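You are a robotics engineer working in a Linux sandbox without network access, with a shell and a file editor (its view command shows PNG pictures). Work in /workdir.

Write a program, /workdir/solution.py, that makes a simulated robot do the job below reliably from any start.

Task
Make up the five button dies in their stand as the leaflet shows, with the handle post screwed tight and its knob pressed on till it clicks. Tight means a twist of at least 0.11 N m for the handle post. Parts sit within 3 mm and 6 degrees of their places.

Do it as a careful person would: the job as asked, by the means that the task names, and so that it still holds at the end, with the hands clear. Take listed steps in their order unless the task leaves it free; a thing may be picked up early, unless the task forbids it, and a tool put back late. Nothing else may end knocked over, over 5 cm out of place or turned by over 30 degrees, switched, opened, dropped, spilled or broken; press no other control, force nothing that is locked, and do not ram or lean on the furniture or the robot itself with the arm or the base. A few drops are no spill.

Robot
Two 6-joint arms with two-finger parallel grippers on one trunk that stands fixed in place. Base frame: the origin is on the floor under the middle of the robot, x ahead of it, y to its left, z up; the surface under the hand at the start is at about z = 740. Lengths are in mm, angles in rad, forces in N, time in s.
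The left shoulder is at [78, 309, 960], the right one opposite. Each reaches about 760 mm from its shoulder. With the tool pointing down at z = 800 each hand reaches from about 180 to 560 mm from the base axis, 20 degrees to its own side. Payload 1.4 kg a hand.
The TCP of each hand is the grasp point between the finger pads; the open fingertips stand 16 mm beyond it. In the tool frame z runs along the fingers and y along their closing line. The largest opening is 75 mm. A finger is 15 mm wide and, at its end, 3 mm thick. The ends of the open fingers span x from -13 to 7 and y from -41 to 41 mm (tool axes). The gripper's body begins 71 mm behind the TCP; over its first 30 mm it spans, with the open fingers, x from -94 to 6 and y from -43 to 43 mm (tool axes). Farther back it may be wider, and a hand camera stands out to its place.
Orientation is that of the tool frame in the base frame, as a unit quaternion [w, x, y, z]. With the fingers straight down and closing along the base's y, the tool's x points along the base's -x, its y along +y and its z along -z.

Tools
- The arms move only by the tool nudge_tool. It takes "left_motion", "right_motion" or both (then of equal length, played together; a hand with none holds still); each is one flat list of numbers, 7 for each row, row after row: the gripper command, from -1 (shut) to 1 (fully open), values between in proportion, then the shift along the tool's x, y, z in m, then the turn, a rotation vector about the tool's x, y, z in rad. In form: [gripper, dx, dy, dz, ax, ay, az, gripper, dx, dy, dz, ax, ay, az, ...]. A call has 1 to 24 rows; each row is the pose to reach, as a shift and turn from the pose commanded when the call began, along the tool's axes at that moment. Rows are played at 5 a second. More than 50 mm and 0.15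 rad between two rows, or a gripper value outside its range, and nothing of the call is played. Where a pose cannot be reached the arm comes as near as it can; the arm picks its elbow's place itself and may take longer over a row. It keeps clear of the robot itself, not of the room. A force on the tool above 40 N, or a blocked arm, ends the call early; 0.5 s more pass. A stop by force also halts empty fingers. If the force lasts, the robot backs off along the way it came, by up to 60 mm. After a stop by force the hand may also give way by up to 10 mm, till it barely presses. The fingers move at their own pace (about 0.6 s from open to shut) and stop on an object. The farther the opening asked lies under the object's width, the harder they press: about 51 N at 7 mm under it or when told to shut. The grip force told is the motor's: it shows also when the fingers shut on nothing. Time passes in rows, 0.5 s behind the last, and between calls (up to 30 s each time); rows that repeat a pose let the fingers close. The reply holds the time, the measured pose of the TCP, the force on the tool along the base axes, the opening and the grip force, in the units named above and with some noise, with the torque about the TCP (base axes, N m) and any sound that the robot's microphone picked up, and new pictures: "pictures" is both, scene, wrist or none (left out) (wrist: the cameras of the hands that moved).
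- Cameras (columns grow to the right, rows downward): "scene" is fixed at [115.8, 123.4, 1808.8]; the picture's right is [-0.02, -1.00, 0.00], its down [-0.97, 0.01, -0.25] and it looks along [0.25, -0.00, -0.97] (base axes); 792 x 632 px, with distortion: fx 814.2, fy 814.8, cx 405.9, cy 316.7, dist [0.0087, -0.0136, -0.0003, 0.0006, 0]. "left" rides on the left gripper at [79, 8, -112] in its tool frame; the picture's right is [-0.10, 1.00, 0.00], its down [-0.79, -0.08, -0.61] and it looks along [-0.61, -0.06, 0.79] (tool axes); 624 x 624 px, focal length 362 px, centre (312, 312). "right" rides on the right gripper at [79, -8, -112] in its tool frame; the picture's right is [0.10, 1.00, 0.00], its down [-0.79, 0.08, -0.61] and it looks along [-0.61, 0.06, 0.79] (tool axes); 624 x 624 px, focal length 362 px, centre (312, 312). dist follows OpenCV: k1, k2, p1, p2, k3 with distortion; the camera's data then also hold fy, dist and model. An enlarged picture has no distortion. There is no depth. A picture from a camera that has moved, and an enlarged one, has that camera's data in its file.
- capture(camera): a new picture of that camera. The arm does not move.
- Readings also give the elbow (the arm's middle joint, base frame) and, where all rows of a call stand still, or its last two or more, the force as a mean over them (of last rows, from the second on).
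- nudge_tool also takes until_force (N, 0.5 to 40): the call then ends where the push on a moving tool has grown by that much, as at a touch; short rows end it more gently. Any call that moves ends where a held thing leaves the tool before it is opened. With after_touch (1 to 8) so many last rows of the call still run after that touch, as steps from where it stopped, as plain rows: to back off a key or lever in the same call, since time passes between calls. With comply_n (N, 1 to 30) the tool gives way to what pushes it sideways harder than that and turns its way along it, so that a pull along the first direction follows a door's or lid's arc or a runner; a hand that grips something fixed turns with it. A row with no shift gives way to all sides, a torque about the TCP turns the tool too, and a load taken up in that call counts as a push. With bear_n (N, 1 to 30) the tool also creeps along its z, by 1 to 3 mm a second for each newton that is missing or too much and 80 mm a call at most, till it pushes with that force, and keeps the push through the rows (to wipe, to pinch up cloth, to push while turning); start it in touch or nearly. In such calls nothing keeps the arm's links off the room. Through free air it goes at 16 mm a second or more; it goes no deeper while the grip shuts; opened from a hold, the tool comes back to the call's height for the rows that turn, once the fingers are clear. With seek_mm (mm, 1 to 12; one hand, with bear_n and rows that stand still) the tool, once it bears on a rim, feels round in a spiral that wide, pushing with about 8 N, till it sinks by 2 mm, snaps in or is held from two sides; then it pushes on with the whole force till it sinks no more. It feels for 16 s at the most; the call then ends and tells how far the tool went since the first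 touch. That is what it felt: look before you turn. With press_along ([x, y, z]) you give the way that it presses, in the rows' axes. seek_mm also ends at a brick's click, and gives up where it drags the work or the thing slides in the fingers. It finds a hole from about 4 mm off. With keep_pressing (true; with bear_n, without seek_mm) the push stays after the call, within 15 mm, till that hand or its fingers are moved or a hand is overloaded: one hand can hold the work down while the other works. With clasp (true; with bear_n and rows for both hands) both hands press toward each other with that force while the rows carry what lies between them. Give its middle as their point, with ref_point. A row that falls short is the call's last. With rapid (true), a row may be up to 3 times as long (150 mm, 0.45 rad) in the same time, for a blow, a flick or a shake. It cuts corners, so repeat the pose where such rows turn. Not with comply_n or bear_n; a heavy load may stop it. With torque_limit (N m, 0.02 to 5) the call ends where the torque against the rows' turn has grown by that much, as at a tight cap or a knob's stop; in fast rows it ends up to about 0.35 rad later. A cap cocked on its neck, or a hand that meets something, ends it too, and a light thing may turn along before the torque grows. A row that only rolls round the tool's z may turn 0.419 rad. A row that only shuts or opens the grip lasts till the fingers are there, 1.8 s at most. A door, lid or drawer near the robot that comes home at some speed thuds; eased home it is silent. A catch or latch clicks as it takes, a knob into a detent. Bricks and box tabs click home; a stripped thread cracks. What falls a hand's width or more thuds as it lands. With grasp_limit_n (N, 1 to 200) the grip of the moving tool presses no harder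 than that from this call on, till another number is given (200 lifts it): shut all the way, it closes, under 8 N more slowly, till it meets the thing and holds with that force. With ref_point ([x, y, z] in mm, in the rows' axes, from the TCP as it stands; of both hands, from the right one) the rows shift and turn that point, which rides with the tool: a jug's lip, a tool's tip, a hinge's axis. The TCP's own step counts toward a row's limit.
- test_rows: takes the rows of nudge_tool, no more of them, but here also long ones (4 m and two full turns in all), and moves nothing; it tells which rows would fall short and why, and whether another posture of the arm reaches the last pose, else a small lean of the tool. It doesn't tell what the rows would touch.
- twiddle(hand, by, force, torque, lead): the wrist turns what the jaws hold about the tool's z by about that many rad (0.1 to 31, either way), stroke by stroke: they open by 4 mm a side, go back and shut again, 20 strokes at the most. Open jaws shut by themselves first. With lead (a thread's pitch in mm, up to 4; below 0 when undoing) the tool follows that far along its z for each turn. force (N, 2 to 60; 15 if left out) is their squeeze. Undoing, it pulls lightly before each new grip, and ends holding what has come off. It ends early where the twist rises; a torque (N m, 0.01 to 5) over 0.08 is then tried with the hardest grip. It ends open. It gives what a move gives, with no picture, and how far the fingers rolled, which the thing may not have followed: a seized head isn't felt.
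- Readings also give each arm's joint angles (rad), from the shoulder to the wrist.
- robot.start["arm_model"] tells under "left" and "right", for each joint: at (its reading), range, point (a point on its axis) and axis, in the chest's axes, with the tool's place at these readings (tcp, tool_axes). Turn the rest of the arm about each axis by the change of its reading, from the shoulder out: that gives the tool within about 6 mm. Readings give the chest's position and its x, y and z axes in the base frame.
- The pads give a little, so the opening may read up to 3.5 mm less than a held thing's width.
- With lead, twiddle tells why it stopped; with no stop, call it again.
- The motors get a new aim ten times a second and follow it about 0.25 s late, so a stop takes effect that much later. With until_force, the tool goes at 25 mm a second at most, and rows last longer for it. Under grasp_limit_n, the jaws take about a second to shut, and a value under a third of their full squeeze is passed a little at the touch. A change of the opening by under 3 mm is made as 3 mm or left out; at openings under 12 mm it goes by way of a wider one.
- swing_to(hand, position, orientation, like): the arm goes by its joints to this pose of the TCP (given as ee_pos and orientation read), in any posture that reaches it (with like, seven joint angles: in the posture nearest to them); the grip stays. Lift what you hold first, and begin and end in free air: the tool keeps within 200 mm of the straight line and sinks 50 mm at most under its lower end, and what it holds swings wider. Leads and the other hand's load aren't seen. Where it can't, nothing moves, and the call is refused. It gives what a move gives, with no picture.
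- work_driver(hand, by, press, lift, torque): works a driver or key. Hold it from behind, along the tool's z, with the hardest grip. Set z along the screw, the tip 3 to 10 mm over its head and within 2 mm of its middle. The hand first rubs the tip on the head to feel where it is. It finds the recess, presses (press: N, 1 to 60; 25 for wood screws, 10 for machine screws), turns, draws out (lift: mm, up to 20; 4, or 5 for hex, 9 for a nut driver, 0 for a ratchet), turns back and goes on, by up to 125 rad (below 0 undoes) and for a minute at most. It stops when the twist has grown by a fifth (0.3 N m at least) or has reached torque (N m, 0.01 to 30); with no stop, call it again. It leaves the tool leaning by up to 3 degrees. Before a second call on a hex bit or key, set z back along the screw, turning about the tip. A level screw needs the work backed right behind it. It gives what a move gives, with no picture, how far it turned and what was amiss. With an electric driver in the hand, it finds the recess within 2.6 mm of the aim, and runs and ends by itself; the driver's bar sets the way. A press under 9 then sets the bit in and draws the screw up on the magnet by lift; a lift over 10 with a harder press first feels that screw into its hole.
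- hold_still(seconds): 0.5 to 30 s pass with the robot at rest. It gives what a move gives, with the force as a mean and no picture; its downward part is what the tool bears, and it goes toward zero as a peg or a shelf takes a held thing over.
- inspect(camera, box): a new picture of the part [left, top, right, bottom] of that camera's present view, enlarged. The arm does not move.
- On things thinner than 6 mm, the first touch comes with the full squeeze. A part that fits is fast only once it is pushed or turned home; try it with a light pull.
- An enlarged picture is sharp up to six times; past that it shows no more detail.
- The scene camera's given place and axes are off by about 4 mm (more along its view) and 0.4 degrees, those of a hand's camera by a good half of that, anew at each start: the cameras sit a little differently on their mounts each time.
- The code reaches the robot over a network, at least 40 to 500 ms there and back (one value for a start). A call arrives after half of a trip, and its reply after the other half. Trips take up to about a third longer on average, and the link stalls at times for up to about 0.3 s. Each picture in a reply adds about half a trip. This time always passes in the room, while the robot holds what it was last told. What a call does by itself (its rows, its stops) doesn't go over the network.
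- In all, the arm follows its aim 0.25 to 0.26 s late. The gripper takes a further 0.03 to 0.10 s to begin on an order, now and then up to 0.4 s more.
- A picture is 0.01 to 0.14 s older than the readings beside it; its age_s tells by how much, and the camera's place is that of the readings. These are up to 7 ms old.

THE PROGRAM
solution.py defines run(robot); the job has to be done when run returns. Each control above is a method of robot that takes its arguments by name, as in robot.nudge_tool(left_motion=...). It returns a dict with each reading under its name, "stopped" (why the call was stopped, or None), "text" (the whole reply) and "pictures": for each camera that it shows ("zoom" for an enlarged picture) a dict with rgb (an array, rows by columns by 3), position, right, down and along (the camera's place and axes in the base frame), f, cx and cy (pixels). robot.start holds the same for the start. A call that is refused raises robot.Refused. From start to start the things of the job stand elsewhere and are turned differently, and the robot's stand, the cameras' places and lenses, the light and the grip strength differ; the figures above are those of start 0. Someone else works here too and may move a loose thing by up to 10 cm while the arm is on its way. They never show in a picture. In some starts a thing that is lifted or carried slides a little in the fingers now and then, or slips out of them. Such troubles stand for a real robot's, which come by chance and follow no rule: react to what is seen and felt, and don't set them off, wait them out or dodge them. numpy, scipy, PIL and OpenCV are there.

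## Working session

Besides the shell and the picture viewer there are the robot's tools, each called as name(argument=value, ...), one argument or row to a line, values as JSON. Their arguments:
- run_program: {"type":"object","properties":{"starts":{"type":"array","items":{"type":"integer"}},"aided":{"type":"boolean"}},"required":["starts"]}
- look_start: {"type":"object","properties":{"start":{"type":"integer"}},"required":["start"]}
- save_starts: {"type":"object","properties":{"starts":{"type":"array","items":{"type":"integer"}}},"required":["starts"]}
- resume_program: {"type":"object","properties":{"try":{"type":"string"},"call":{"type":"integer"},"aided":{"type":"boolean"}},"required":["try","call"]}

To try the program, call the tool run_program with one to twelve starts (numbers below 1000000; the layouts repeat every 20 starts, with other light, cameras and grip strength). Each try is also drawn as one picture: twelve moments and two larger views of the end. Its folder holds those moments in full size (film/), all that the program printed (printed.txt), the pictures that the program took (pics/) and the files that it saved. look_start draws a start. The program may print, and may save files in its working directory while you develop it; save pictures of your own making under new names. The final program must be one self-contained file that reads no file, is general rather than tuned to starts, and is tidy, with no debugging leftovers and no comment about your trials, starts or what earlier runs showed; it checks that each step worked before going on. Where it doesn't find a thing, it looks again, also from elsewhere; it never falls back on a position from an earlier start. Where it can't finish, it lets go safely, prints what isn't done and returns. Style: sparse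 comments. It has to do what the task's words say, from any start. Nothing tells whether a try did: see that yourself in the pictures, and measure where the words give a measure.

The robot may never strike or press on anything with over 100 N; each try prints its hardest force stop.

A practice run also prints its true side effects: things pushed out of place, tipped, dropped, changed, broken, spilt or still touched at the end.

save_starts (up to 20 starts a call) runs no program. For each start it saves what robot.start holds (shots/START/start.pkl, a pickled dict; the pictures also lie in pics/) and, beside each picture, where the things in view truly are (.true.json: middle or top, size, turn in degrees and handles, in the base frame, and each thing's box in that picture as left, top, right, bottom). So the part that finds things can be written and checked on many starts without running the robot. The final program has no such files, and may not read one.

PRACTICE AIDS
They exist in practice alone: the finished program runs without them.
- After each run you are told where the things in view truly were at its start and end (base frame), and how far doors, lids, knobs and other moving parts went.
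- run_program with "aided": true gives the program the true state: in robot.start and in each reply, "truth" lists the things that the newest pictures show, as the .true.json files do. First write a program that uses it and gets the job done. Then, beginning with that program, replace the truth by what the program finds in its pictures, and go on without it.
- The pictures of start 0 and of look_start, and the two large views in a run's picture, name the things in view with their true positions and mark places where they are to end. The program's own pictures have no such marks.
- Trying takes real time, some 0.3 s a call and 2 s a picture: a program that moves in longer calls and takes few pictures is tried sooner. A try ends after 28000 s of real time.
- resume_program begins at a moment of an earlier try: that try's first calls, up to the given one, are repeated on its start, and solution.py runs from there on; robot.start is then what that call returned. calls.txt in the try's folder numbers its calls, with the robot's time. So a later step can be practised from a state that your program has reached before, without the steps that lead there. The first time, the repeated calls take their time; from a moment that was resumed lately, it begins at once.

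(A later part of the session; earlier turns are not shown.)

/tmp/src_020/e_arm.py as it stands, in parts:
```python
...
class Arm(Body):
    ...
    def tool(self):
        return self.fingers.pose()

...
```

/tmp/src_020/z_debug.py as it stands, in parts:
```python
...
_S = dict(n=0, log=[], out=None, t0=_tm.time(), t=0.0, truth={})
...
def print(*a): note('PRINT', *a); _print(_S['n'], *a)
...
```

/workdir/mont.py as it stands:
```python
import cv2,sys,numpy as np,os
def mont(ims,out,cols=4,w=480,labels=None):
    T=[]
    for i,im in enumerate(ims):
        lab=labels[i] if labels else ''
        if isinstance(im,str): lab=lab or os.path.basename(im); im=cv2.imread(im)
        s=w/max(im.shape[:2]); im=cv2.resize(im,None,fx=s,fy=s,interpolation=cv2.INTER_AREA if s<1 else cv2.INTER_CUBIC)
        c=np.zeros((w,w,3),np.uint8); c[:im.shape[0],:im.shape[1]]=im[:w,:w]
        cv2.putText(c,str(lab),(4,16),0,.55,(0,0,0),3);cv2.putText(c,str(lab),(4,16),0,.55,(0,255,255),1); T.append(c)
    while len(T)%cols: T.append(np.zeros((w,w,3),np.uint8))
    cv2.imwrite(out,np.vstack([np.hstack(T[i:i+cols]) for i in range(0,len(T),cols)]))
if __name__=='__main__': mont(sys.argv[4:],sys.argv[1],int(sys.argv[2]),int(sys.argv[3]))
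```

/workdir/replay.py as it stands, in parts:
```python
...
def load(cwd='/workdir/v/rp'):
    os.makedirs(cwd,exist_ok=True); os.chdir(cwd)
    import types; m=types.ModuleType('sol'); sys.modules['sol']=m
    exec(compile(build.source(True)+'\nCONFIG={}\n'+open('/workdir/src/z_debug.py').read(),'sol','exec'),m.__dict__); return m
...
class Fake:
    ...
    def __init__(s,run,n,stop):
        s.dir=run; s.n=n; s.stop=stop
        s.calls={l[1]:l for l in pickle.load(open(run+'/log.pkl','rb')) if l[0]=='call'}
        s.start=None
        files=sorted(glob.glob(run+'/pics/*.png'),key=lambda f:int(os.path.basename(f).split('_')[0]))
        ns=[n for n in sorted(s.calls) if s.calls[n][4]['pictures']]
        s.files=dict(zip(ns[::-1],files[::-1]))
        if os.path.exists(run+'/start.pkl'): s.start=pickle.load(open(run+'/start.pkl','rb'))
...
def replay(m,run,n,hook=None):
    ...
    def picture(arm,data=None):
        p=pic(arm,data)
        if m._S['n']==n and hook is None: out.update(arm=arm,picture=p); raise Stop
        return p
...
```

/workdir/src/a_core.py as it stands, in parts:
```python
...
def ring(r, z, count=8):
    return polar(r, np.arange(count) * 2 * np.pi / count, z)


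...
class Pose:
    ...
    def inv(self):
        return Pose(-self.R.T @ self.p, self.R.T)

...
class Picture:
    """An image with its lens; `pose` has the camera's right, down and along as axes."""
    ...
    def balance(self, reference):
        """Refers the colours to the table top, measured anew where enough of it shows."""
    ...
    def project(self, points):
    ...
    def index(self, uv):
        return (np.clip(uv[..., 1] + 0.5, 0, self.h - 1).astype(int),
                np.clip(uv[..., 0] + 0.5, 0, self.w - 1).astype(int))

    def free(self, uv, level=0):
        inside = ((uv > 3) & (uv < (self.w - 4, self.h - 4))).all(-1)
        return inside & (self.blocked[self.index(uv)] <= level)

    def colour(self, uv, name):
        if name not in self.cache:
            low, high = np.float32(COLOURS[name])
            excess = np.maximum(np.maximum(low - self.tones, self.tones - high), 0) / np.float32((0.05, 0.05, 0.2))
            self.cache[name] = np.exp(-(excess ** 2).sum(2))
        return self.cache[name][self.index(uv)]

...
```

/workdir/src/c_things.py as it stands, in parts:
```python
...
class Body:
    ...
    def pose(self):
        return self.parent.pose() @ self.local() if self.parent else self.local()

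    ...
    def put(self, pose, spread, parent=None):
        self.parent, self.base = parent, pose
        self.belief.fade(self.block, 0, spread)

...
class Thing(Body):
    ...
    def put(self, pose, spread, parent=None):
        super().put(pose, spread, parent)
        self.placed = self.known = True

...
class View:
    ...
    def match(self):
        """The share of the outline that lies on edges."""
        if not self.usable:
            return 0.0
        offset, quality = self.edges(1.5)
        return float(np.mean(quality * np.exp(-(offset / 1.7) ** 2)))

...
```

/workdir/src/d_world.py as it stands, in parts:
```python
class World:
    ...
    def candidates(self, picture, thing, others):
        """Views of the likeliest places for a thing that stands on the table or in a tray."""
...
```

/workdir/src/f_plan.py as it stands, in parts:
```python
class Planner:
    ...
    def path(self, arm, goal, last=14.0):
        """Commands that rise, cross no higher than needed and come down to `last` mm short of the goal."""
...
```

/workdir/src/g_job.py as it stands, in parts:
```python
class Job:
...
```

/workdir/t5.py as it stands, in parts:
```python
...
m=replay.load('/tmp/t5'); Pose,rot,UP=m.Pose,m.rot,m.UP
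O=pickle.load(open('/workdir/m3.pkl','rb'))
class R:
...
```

```bash
cd /workdir && head -60 runs/022_start15/notes.txt | cut -c1-260; ls runs/022_start15 | head -30
```

```text
   0 look scene leaflet:36 tray:86
   0 look fingers fingers:95 [0.8 0.9 2.7] [-0.   0.1 -0.1]
   0 look fingers fingers:92 [-1.1 -0.7 -0.9] [-0.   0.1 -0. ]
   3 went right 26 lag [-0.74  0.04 -3.11] off [ 0.73 -0.03  0.62]
   7 went right 26 lag [ 0.67 -1.21 -3.31] off [-0.67  1.21  0.82]
   8 look right tray:78/0.5 +s2:83 +p1:80 +post:73 +p4:72 +s4:81 +a3:61 +a1:65 [-7.3 -8.3  2. ] [ 1.1 -0.4 -0.7]
  10 went right 13 lag [ 0.78  0.13 -1.83] off [-0.71  0.07 -0.63]
  11 look right tray:85/0.6 a1:64 a3:63 s2:82 s4:83 p1:79 p4:74 +knob:86 +s0:76 [-1.5  0.4  1.3] [-0.   0.4 -0.1]
  13 went right 8 lag [-0.04 -0.4  -1.89] off [ 0.06  0.41 -0.59]
  14 look right tray:80/0.4 post:86/0.4 a1:56 a3:66 s0:78 s2:85/0.5 s4:82 p1:81 knob:83 [ 1.3  0.4 -0.4] [ 0.2 -0.4 -0.1]
  16 went right 10 lag [-0.18  0.14 -1.6 ] off [-0.18 -0.13 -0.84]
  17 look right tray:78/0.3 post:74 a1:62 a3:54 s0:70 s2:87/0.3 s4:76 p1:78 p4:87/0.2 [-1.8  0.9 -0.9] [-0.2  0.4  0. ]
  19 went right 16 lag [ 0.77 -1.49 -2.07] off [-0.49  1.43 -0.08]
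  20 look right tray:80/0.5 post:73 a1:62 a3:67 s2:82 p1:82 p4:73 [ 1.1 -1.1  0.2] [-0.1  0.1 -0.1]
  22 went right 11 lag [ 1.31 -1.35 -2.02] off [-1.58  1.64 -0.43]
  23 look right tray:82/0.5 post:72 a3:59 s2:80 p1:86/0.5 p4:69 +a2:42 [-0.7  1.2 -0.9] [-0.2 -0.   0. ]
  23 rename red anvil yellow anvil [0.36 0.45 0.44 0.21 0.48]
  23 rename yellow anvil red anvil [0. 0. 0. 0. 0.]
  26 went right 30 lag [ 0.   -0.11 -2.44] off [ 0.13 -0.18  0.35]
  29 went left 27 lag [-0.35 -1.99 -1.28] off [ 0.35  1.99 -1.22]
  30 look left a3:55 a4:47 [-5.6  5.2  7.8] [ 0.6  3.  -0.5]
  32 went left 15 lag [-0.41 -0.41 -2.18] off [ 0.49  0.39 -0.48]
  33 look left tray:67/0.1 post:82/0.4 a3:62 s2:89/0.4 p1:89 p4:76 [ 3.1 -2.8 -2.7] [-0.2 -0.2 -0.9]
  35 went left 11 lag [-0.78 -0.85 -4.05] off [0.47 1.07 1.63]
  36 look left tray:87/0.2 s2:93/0.2 [ 0.   1.1 -1. ] [ 0.5 -0.1 -0.5]
  38 went left 21 lag [ 1.08 -1.13 -0.67] off [-1.29  1.4  -1.33]
  39 look left a3:58 a4:51 [0.2 2.5 0.9] [-1.7  0.2  0.2]
  41 went left 13 lag [ 0.09 -0.82 -2.78] off [-0.19  0.34 -0.06]
  42 look left a4:40 [ 0.8  0.9 -2. ] [-0.1 -0.1  0. ]
  44 went left 12 lag [ 0.05 -1.93 -3.4 ] off [-0.39  1.46  1.18]
  45 look left  [0. 0. 0.] [0. 0. 0.]
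  48 went left 26 lag [ 0.31 -0.65 -1.23] off [-0.62  0.42 -1.13]
  49 look left +p0:82 +a2:68 +a0:65 +s3:73 +s1:70 [-0.2 -0.3 -0.5] [ 0.3 -0.2  0. ]
  51 went left 16 lag [-0.23 -0.96 -1.81] off [ 0.01  1.06 -0.63]
  52 look left a0:65 a2:76 s3:77 p0:77 +p3:75 [-1.   1.6  0.5] [-0.3  0.2 -0.2]
  54 went left 12 lag [ 1.8  -1.82 -0.66] off [-1.83  1.33 -1.93]
  55 look left  [0. 0. 0.] [0. 0. 0.]
  58 went left 25 lag [ 0.8  -0.44 -2.82] off [-0.86  0.18  0.24]
  59 look left a0:74 a2:71 s1:81 s3:80 p0:78 +p2:77 [ 0.5  1.6 -0.7] [-0.7 -0.6  0.5]
  61 went left 17 lag [0.53 0.36 1.39] off [-0.76 -0.81 -3.77]
  62 look left a0:65 s3:72/0.4 p0:70 p2:53 p3:74 [-1.8  2.8 -0.4] [-1.1 -0.5  0. ]
  64 went left 11 lag [ 1.52 -0.55  0.46] off [-1.41 -0.17 -2.8 ]
  65 look left p3:81/0.2 [-0.8  0.1 -0.2] [-0.   0.   0.1]
  67 went left 19 lag [ 0.65  0.29 -1.53] off [-0.18 -1.03 -0.7 ]
  70 went right 32 lag [ 1.02 -0.15 -2.88] off [-1.08 -0.03  0.53]
  71 look right tray:72/0.3 post:86/0.4 a1:65/0.3 a3:53 s0:74 s2:82 s4:75 p1:80 [-0.5  0.2 -0.5] [ 0.1  0.1 -0.1]
  73 went right 16 lag [ 0.98 -1.55 -2.09] off [-0.81  1.34 -0.12]
  74 look right tray:73/0.4 post:69 a3:65 a4:55 s2:77 p4:85/0.2 [-0.4 -0.3 -2.7] [-0.4 -0.3  0.1]
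  76 went right 11 lag [ 0.7  -0.92 -3.63] off [-0.71  0.62  1.9 ]
  77 look right tray:76/0.2 s2:79/0.3 [ 0.3 -0.6  0.9] [-0.  -0.1  0.1]
  79 went right 21 lag [ 1.03 -0.68 -1.63] off [-1.1   0.62 -0.36]
  80 look right tray:80/0.3 post:79/0.4 a1:57 s0:78 s2:95/0.3 s4:84 p1:81 p4:81/0.2 knob:86 [ 1.  -0.5 -0.3] [ 0.1 -0.4 -0.1]
  82 went right 13 lag [ 0.28  0.68 -3.26] off [-0.71 -0.69  1.11]
  83 look right tray:84/0.4 post:77 a1:64 a3:68 s2:81 p1:82 p4:69 [ 0.4 -0.8  0.8] [0.  0.2 0. ]
  85 went right 13 lag [ 0.47 -1.7  -1.48] off [-0.85  1.91 -1.1 ]
  86 look right tray:60/0.2 post:79/0.4 s2:81/0.3 [ 0.7 -0.4 -1.6] [ 0.4  0.4 -0.1]
  88 went right 23 lag [ 0.47 -1.58 -2.3 ] off [-1.04  1.81  0.68]
  89 look right tray:89/0.1 a1:57 p4:79 knob:90 [ 0.  -1.9 -1. ] [-0.8 -0.5  0.1]
  91 went right 14 lag [-0.48 -0.1  -3.75] off [0.34 0.33 1.61]
  92 look right tray:80/0.2 a1:45/0.2 p4:79 [ 0.2 -0.2  0. ] [ 0.1  0.1 -0.1]
calls.txt
cp0115.pkl
cp0232.pkl
cp0250.pkl
cp0268.pkl
cp0285.pkl
cp0303.pkl
cp0304.pkl
cp0343.pkl
cp0389.pkl
cp0407.pkl
cp0429.pkl
cp0446.pkl
cp0465.pkl
cp0483.pkl
cp0501.pkl
film
film.png
log.pkl
notes.txt
o0000_fingers.jpg
o0000_scene.jpg
o0008_right.jpg
o0011_right.jpg
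o0014_right.jpg
o0017_right.jpg
o0020_right.jpg
o0023_right.jpg
o0030_left.jpg
o0033_left.jpg
```

```bash
cd /workdir && grep -n "PRINT\|SLIP\|SLID\|lost\|=====" runs/022_start34/notes.txt | cut -c1-220; python3 mont.py v/a.jpg 2 800 runs/022_start34/o0328_left.jpg runs/022_start34/o0756_left.jpg
```

```text
18:  24 ===== post sim 88 real 103 cpu 26
28:  37 SLID 0.60 0.77 [ 0.17  0.08 -0.72 -0.   -0.   -0.  ]
98: 137 ===== black anvil sim 360 real 406 cpu 47
101: 141 lost black plunger
121: 160 ===== blue anvil sim 410 real 462 cpu 54
139: 180 ===== red anvil sim 462 real 514 cpu 61
160: 203 ===== green anvil sim 518 real 570 cpu 65
181: 226 ===== yellow anvil sim 573 real 625 cpu 69
199: 246 ===== black sleeve sim 625 real 672 cpu 73
230: 286 ===== blue sleeve sim 728 real 769 cpu 81
252: 308 ===== red sleeve sim 780 real 839 cpu 88
262: 319 SLIP red sleeve [446.64  19.62 740.  ] [444.52  15.76 841.27]
263: 321 PRINT the red sleeve slipped out of the fingers
487: 708 PRINT FAILED red sleeve not found: red sleeve
488: 709 ===== green sleeve sim 1948 real 1604 cpu 151
505: 727 ===== yellow sleeve sim 1989 real 1647 cpu 155
522: 744 ===== black plunger sim 2031 real 1698 cpu 159
531: 751 SLIP black plunger [551.62 204.15 740.  ] [547.69 204.8  845.27]
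532: 753 PRINT the black plunger slipped out of the fingers
748:1131 PRINT FAILED black plunger not found: black plunger
749:1132 PRINT Not finished: not found: black plunger
```

View /workdir/v/a.jpg

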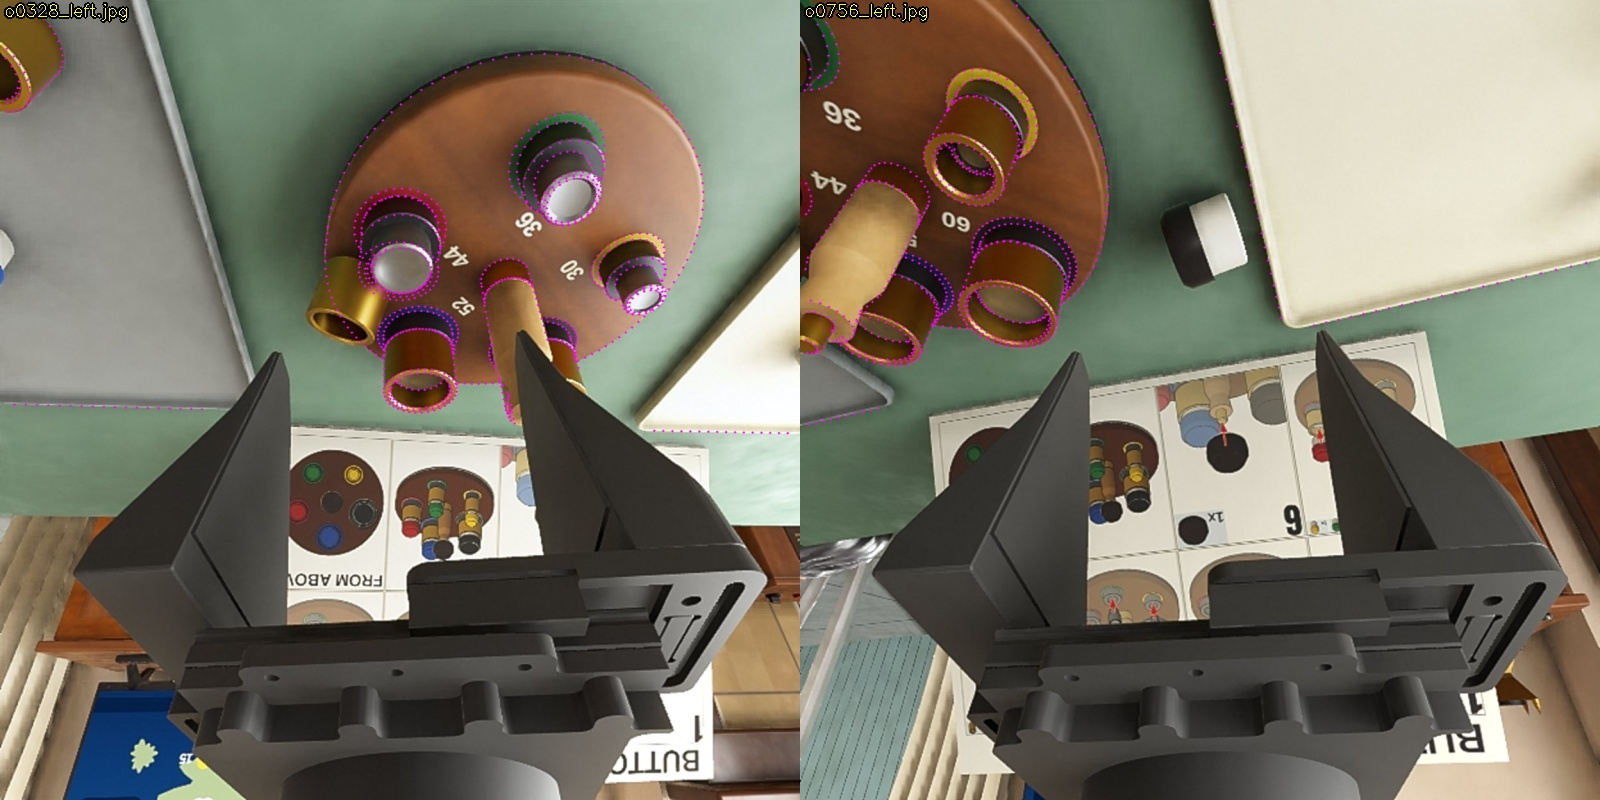

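```bash
cd /workdir && python3 mont.py v/b.jpg 2 800 runs/022_start15/o0000_scene.jpg runs/022_start15/o0023_right.jpg runs/022_start15/o0030_left.jpg runs/022_start15/o0039_left.jpg; sed -n 60,80p runs/022_start15/notes.txt | cut -c1-200
```

```text
  92 look right tray:80/0.2 a1:45/0.2 p4:79 [ 0.2 -0.2  0. ] [ 0.1  0.1 -0.1]
  94 went right 13 lag [ 2.01 -0.07  2.13] off [-2.18 -0.   -4.32]
  95 look right  [0. 0. 0.] [0. 0. 0.]
  98 went right 25 lag [ 0.28 -0.61 -1.5 ] off [-0.4   0.49 -0.79]
  99 look right tray:72 post:71 a1:65 a3:62 s0:81 s2:89/0.3 s4:85 p1:76 p4:74 knob:88 [ 1.1  0.3 -0.6] [-0.   0.3  0.2]
 101 went right 11 lag [ 0.58 -0.41 -1.8 ] off [-0.77  0.16 -0.46]
 102 look right tray:75/0.4 post:90/0.2 a3:48 s0:75 s2:80 s4:80 p1:71 [ 0.1 -0.1 -0.7] [ 0.2 -0.1 -0.1]
 104 went right 16 lag [ 0.26  0.8  -2.44] off [-0.43 -1.02  0.31]
 105 look right tray:73/0.5 post:75 a1:72 a3:71/0.6 s0:87/0.5 s2:78 s4:84 p1:80 p4:74 knob:79/0.4 [ 0.5 -0.   0.4] [0.1 0.1 0. ]
 107 went right 11 lag [ 0.47 -1.09 -2.71] off [-0.68  0.88  0.32]
 108 look right tray:83/0.4 post:67 a3:61 s0:90/0.2 s2:73 s4:82 p1:78 [ 0.6 -0.6  0.1] [0.1 0.1 0.1]
 111 went right 31 lag [ 0.19 -0.43 -0.72] off [-0.74  0.47 -1.75]
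 114 went left 29 lag [-1.1  -1.55 -2.  ] off [ 1.15  1.5  -0.46]
 115 look left a3:53 a4:31/0.5 s4:83 p1:87 +stand:82 [ 5.6 -4.7 -4.3] [ 0.4 -0.7 -0.5]
 115 ===== post sim 351 real 315 cpu 63
 115 route post right 3.90 10.00 [275.  25. 740.] [ 9.41 14.94  3.9   4.01  3.91  4.12  4.15]
 118 went left 31 lag [ 1.17  0.69 -0.92] off [-2.69  0.38 -0.61]
 121 went right 27 lag [ 0.54 -1.22 -2.7 ] off [-0.62  1.09  0.3 ]
 122 look right stand:82/0.0 tray:74/0.4 post:74 a3:65 s2:80 p1:75/0.5 p4:71 [-0.1  0.3 -0.1] [-0.1  0.1 -0. ]
 123 at grasp off [ 1.24 -0.67  1.46] lag [-0.95 -0.05 -2.47] 0.00
 124 gap 24.80 26.00
```

View /workdir/v/b.jpg

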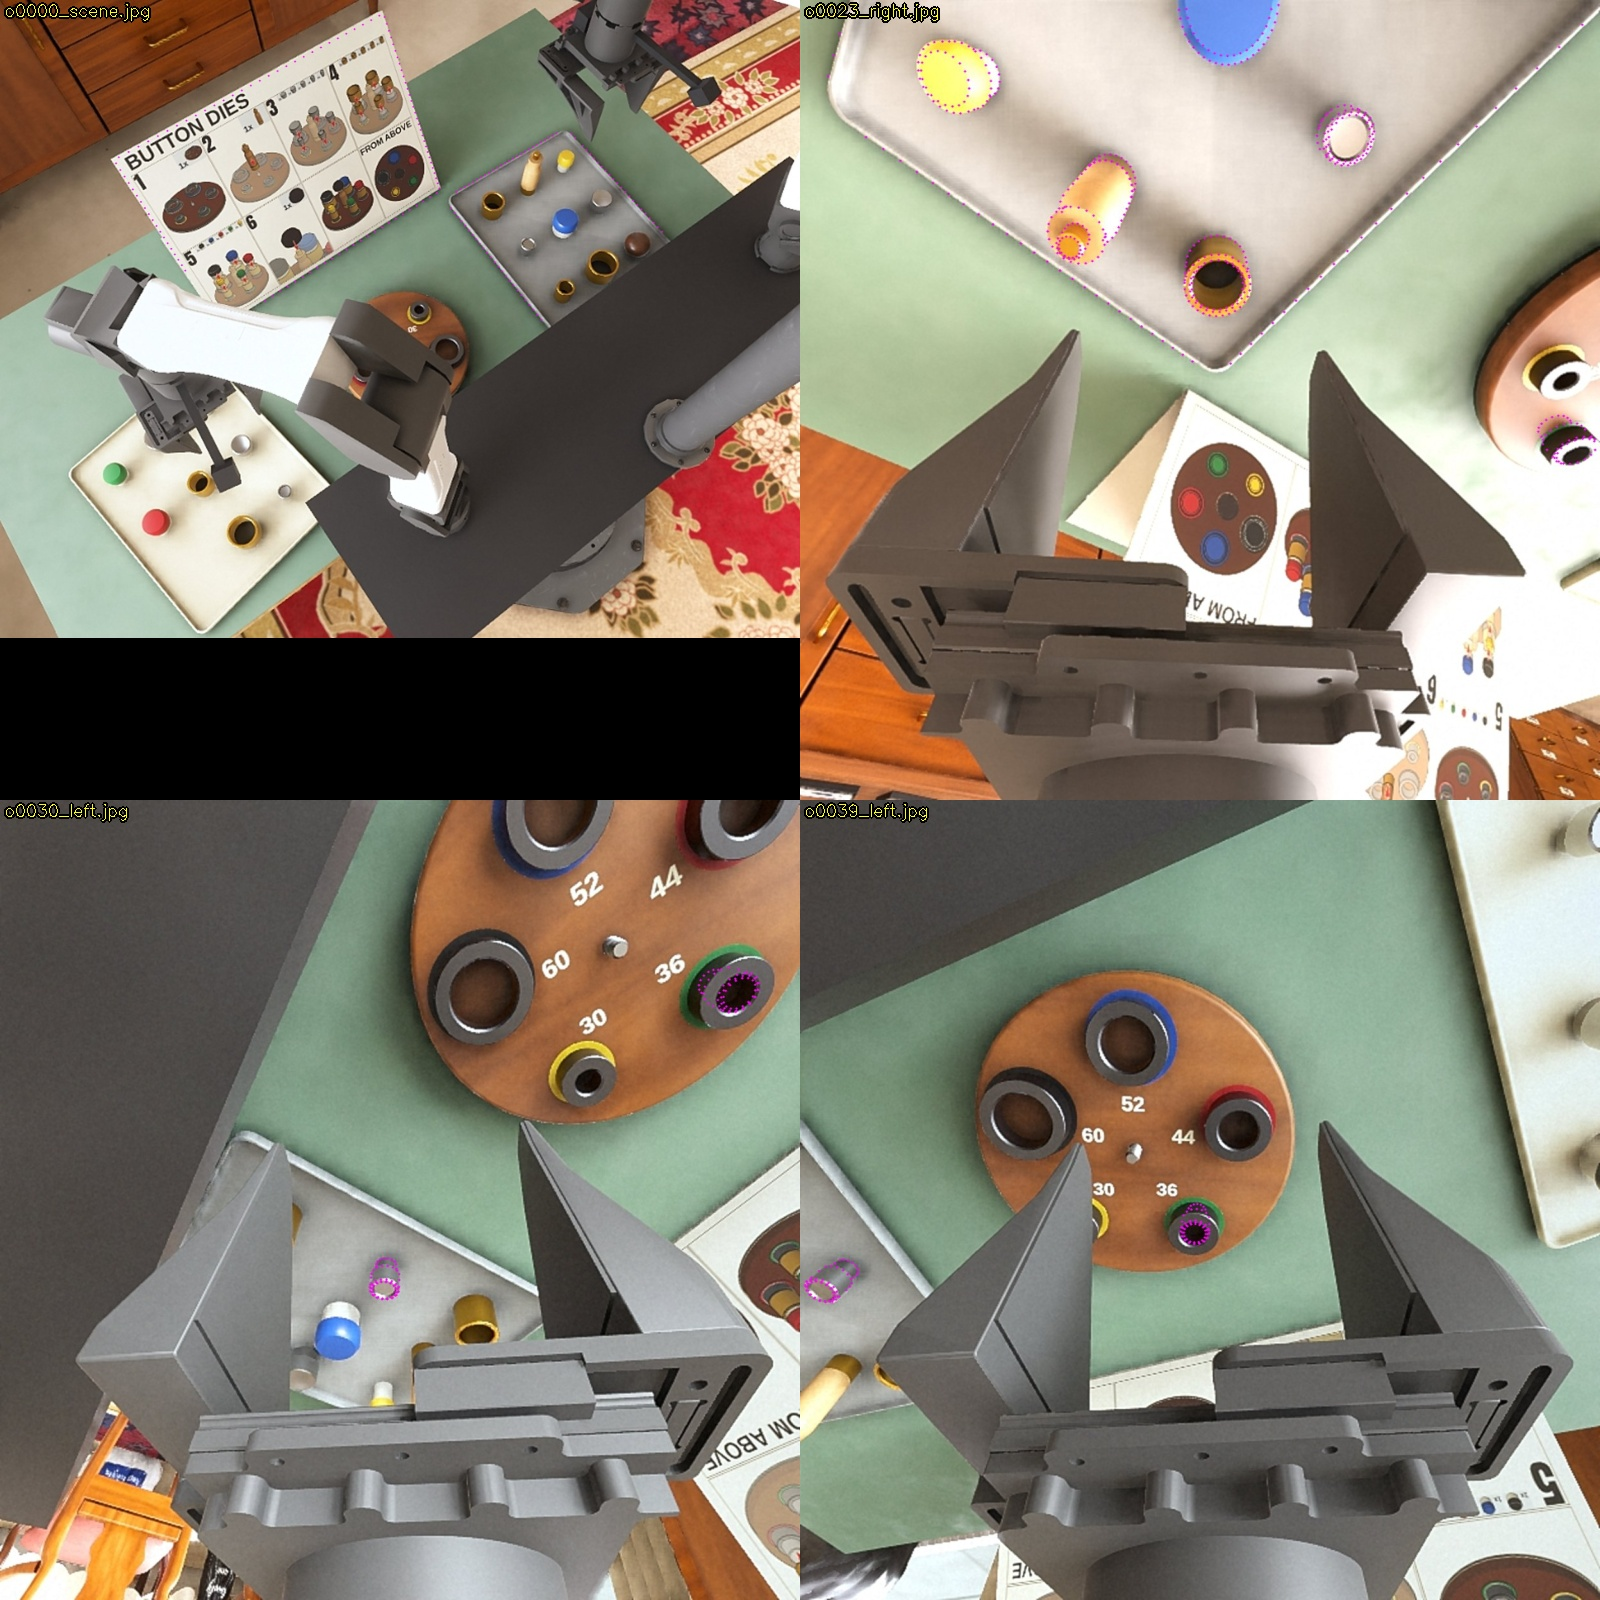

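```bash
cd /workdir && cp -r src /tmp/src_022 && cat > mk1.py <<'E'
import replay,pickle,numpy as np,sys
m=replay.load(); out=[]
J={}
w0=m.Job.work
def work(j): J['job']=j; return w0(j)
m.Job.work=work
def show(tag,picture,views,d=None,found=()):
    if tag not in('left','right'): return
    job=J['job']; arm=[a for a in job.arms if a.side==tag][0]
    out.append(dict(n=m._S['n'],side=tag,camera=(picture.pose.p,picture.pose.R),tool=(arm.tool().p,arm.tool().R),gap=arm.gap,tone=arm.tone,
        poses={i:(t.pose().p,t.pose().R,t.known,t.parent is job.stand) for i,t in enumerate(job.world.things) if t.placed}))
m.show=show
run=sys.argv[1]
for n in map(int,sys.argv[2:]): replay.replay(m,run,n,hook=1)
pickle.dump(out,open('/workdir/runs/%s/looks.pkl'%run,'wb')); print(len(out),[o['n'] for o in out])
E
(python3 mk1.py 022_start34 470 900 | tail -3 &  python3 mk1.py 022_start15 115 | tail -3; wait)
python3 - <<'E'
import pickle,numpy as np
np.set_printoptions(suppress=True,precision=2)
s=pickle.load(open('/workdir/shots/15/start.pkl','rb'))
print(np.array(s['arm_model']['left']['range']),np.array(s['arm_model']['right']['range'])); print(s['left_ee_pos'],s['right_ee_pos'],s['pictures']['scene']['position'])
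E
```

```text
321 the red sleeve slipped out of the fingers
753 the black plunger slipped out of the fingers
75 [315, 318, 328, 332, 335, 342, 345, 352, 355, 362, 365, 368, 371, 374, 380, 384, 387, 392, 395, 401, 404, 410, 415, 418, 423, 426, 431, 434, 437, 442, 447, 450, 453, 456, 460, 467, 470, 747, 750, 756, 759, 762, 765, 768, 771, 774, 778, 781, 784, 790, 796, 802, 808, 811, 818, 824, 830, 836, 839, 845, 849, 852, 855, 858, 863, 868, 871, 874, 877, 883, 886, 889, 892, 895, 898]
32 [8, 11, 14, 17, 20, 23, 30, 33, 36, 39, 42, 45, 49, 52, 55, 59, 62, 65, 71, 74, 77, 80, 83, 86, 89, 92, 95, 99, 102, 105, 108, 115]
[[-2.58  3.02]
 [-1.54  2.06]
 [ 0.    0.  ]
 [ 0.03  3.05]
 [-1.54  1.54]
 [ 0.03  3.11]
 [-2.06  2.06]] [[-2.58  3.02]
 [-1.54  2.06]
 [ 0.    0.  ]
 [ 0.03  3.05]
 [-1.54  1.54]
 [ 0.03  3.11]
 [-2.06  2.06]]
[262.6, 462.4, 966.7] [299.8, -146.7, 1026.3] [ -37.9  412.  1786.7]
```

```bash
cd /workdir && cat > lk.py <<'E'
"""offline looks: for n,job,arm,picture in looks(run)"""
import replay,pickle,numpy as np,cv2
from PIL import Image
m=replay.load(); Pose=m.Pose
def looks(run,want=lambda n:True):
    d='/workdir/runs/'+run; F=replay.Fake(d,0,0)
    try: L=pickle.load(open(d+'/looks.pkl','rb'))
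    except FileNotFoundError: L=[l[2] for l in pickle.load(open(d+'/log.pkl','rb')) if l[0]=='state']
    for o in L:
        if not want(o['n']): continue
        class R: start=F.start
        job=m.Job(R); arm=[a for a in job.arms if a.side==o['side']][0]; z=np.zeros(6)
        for i,(p,Rm,known,on) in o['poses'].items():
            t=job.world.things[i]; P=Pose(p,Rm)
            t.put(job.stand.pose().inv()@P,z,job.stand) if on else t.put(P,z); t.known=known
        arm.reading=Pose(*o['tool']); arm.gap=o['gap']; arm.tone=o['tone']; arm.camera.put(arm.reading.inv()@Pose(*o['camera']),z,arm); job.world.belief.P*=1e-3
        data=dict(F.calls[o['n']][4]['pictures'][o['side']],rgb=np.array(Image.open(F.files[o['n']]).convert('RGB')))
        yield o['n'],job,arm,arm.picture(data)
def draw(picture,views,crop=None,size=90,zoom=2):
    im=cv2.resize(picture.rgb[:,:,::-1].astype(np.uint8),None,fx=zoom,fy=zoom,interpolation=cv2.INTER_CUBIC)
    for k,v in enumerate(views):
        for u in v.uv: cv2.circle(im,tuple(np.rint(((u+.5)*zoom-.5)*16).astype(int)),18,(255,0,255) if k==0 else (255,255,0),-1,cv2.LINE_AA,4)
    if crop is not None: im=cv2.getRectSubPix(im,(2*size*zoom,)*2,tuple(float(x) for x in np.array(crop)*zoom))
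    return im
E
cat > x1.py <<'E'
from lk import *
np.set_printoptions(suppress=True,precision=2,linewidth=200)
T=pickle.load(open('/workdir/m3.pkl','rb'))
for n,job,arm,pic in looks('022_start15',lambda n:n in(23,30,39,42,115)):
    st=job.stand; P=Pose(*T[15]['stand']); uv=pic.project(P(st.swatches[0][1])); ok=pic.free(uv)
    t=pic.tones[pic.index(uv[ok])]; print(n,arm.tone,ok.sum(),np.percentile(t,[15,50,85],axis=0).T.ravel(),pic.colour(uv[ok],'walnut').mean())
    st.known=False
    for v in job.world.candidates(pic,st,job.world.poses())[:2]: print('    ',v.pose.p,v.score,v.match(),v.share)
import glob,os
for d in sorted(glob.glob('/workdir/runs/02[02]_*')):
    F=replay.Fake(d,0,0); out=[]; tone=np.array([-0.15,-0.16,5.05]); kn=[]
    for l in [l for l in pickle.load(open(d+'/log.pkl','rb')) if l[0]=='look' and l[2] in('left','right')][:40:2]:
        pic=m.Picture(dict(F.calls[l[1]][4]['pictures'][l[2]],rgb=np.array(Image.open(F.files[l[1]]).convert('RGB')))); pic.balance(tone); pic.pose=Pose(*l[3])
        for name,p,R,mt,sh in l[4]:
            if name=='stand' and sh>.5:
                uv=pic.project(Pose(p,R)(st.swatches[0][1])); out.append(np.median(pic.tones[pic.index(uv[pic.free(uv)])],0))
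            if name=='knob' and sh>.8:
                uv=pic.project(Pose(p,R)(m.ring(12,24))); kn.append(np.median(pic.tones[pic.index(uv[pic.free(uv)])],0))
    print(os.path.basename(d),len(out),*([np.min(out,0),np.max(out,0)] if out else []),'knob',*([np.min(kn,0),np.max(kn,0)] if kn else []))
E
python3 x1.py
```

```text
23 [-0.08 -0.18  5.28] 6 [ 0.08  0.2   0.34  0.02  0.08  0.17 -0.03  0.19  0.3 ] 0.27849817
30 [-0.18 -0.15  5.02] 14 [ 0.36  0.57  0.6  -0.29 -0.2  -0.1  -0.32 -0.2  -0.12] 0.7701401
     [273.55 195.1  740.  ] 0.3117596803209411 0.44154023463726005 0.7752161383285303
39 [-0.17 -0.14  5.07] 18 [ 0.42  0.58  0.62 -0.33 -0.27 -0.17 -0.47 -0.3  -0.18] 0.7201825
     [274.64 198.06 740.  ] 0.3799389938459675 0.5409522154075141 0.8809248554913295
42 [-0.16 -0.13  5.15] 10 [ 0.53  0.57  0.6  -0.35 -0.31 -0.25 -0.43 -0.36 -0.26] 0.6185976
     [279.99 196.44 740.  ] 0.30425269181550585 0.8249309637843276 0.44537815126050423
115 [-0.17 -0.15  5.  ] 16 [ 0.21  0.44  0.58 -0.24 -0.1   0.06 -0.36 -0.21  0.17] 0.6523459
     [279.55 191.43 740.  ] 0.666157465945748 0.8257816037545784 0.8097087378640777
020_start11 17 [ 0.45 -0.22 -0.34] [ 0.56 -0.16 -0.26] knob
020_start12 4 [ 0.22 -0.26 -0.37] [0.59 0.07 0.06] knob [ 0.43 -0.1  -0.52] [ 0.48 -0.   -0.43]
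020_start13 17 [ 0.3  -0.21 -0.41] [ 0.58  0.05 -0.32] knob
020_start14 17 [ 0.43 -0.23 -0.36] [ 0.62 -0.07 -0.28] knob [ 0.51 -0.09 -0.46] [ 0.51 -0.09 -0.46]
020_start15 10 [ 0.41 -0.29 -0.33] [ 0.58 -0.09 -0.22] knob [ 0.48 -0.06 -0.53] [ 0.48 -0.06 -0.53]
020_start16 16 [ 0.45 -0.29 -0.4 ] [ 0.59 -0.08 -0.14] knob
020_start17 17 [ 0.37 -0.24 -0.3 ] [ 0.57 -0.12 -0.21] knob
020_start19 14 [ 0.49 -0.19 -0.32] [ 0.57 -0.14 -0.18] knob [ 0.43 -0.07 -0.42] [ 0.43 -0.07 -0.42]
020_start3 15 [ 0.5  -0.29 -0.48] [ 0.6  -0.14 -0.28] knob [ 0.54 -0.12 -0.71] [ 0.54 -0.12 -0.71]
020_start9 16 [ 0.48 -0.25 -0.26] [ 0.6  -0.04 -0.16] knob [ 0.51 -0.08 -0.7 ] [ 0.51 -0.08 -0.7 ]
022_start0 17 [ 0.5  -0.23 -0.49] [ 0.6  -0.15 -0.24] knob
022_start12 17 [ 0.47 -0.27 -0.41] [ 0.6  -0.09 -0.29] knob [ 0.48 -0.07 -0.5 ] [ 0.48 -0.07 -0.5 ]
022_start14 16 [ 0.44 -0.23 -0.36] [ 0.63 -0.07 -0.31] knob [ 0.52 -0.11 -0.48] [ 0.52 -0.11 -0.48]
022_start15 1 [ 0.43 -0.19 -0.27] [ 0.43 -0.19 -0.27] knob [ 0.52 -0.1  -0.59] [ 0.52 -0.1  -0.59]
022_start20 17 [ 0.48 -0.23 -0.48] [ 0.6  -0.11 -0.23] knob
022_start3 15 [ 0.48 -0.28 -0.44] [ 0.6  -0.12 -0.26] knob [ 0.52 -0.1  -0.71] [ 0.52 -0.1  -0.71]
022_start34 17 [ 0.24 -0.26 -0.37] [0.61 0.08 0.13] knob [ 0.48 -0.09 -0.55] [ 0.48 -0.09 -0.55]
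022_start9 16 [ 0.48 -0.26 -0.26] [ 0.61 -0.05 -0.17] knob [ 0.5  -0.09 -0.7 ] [ 0.5  -0.09 -0.7 ]
```

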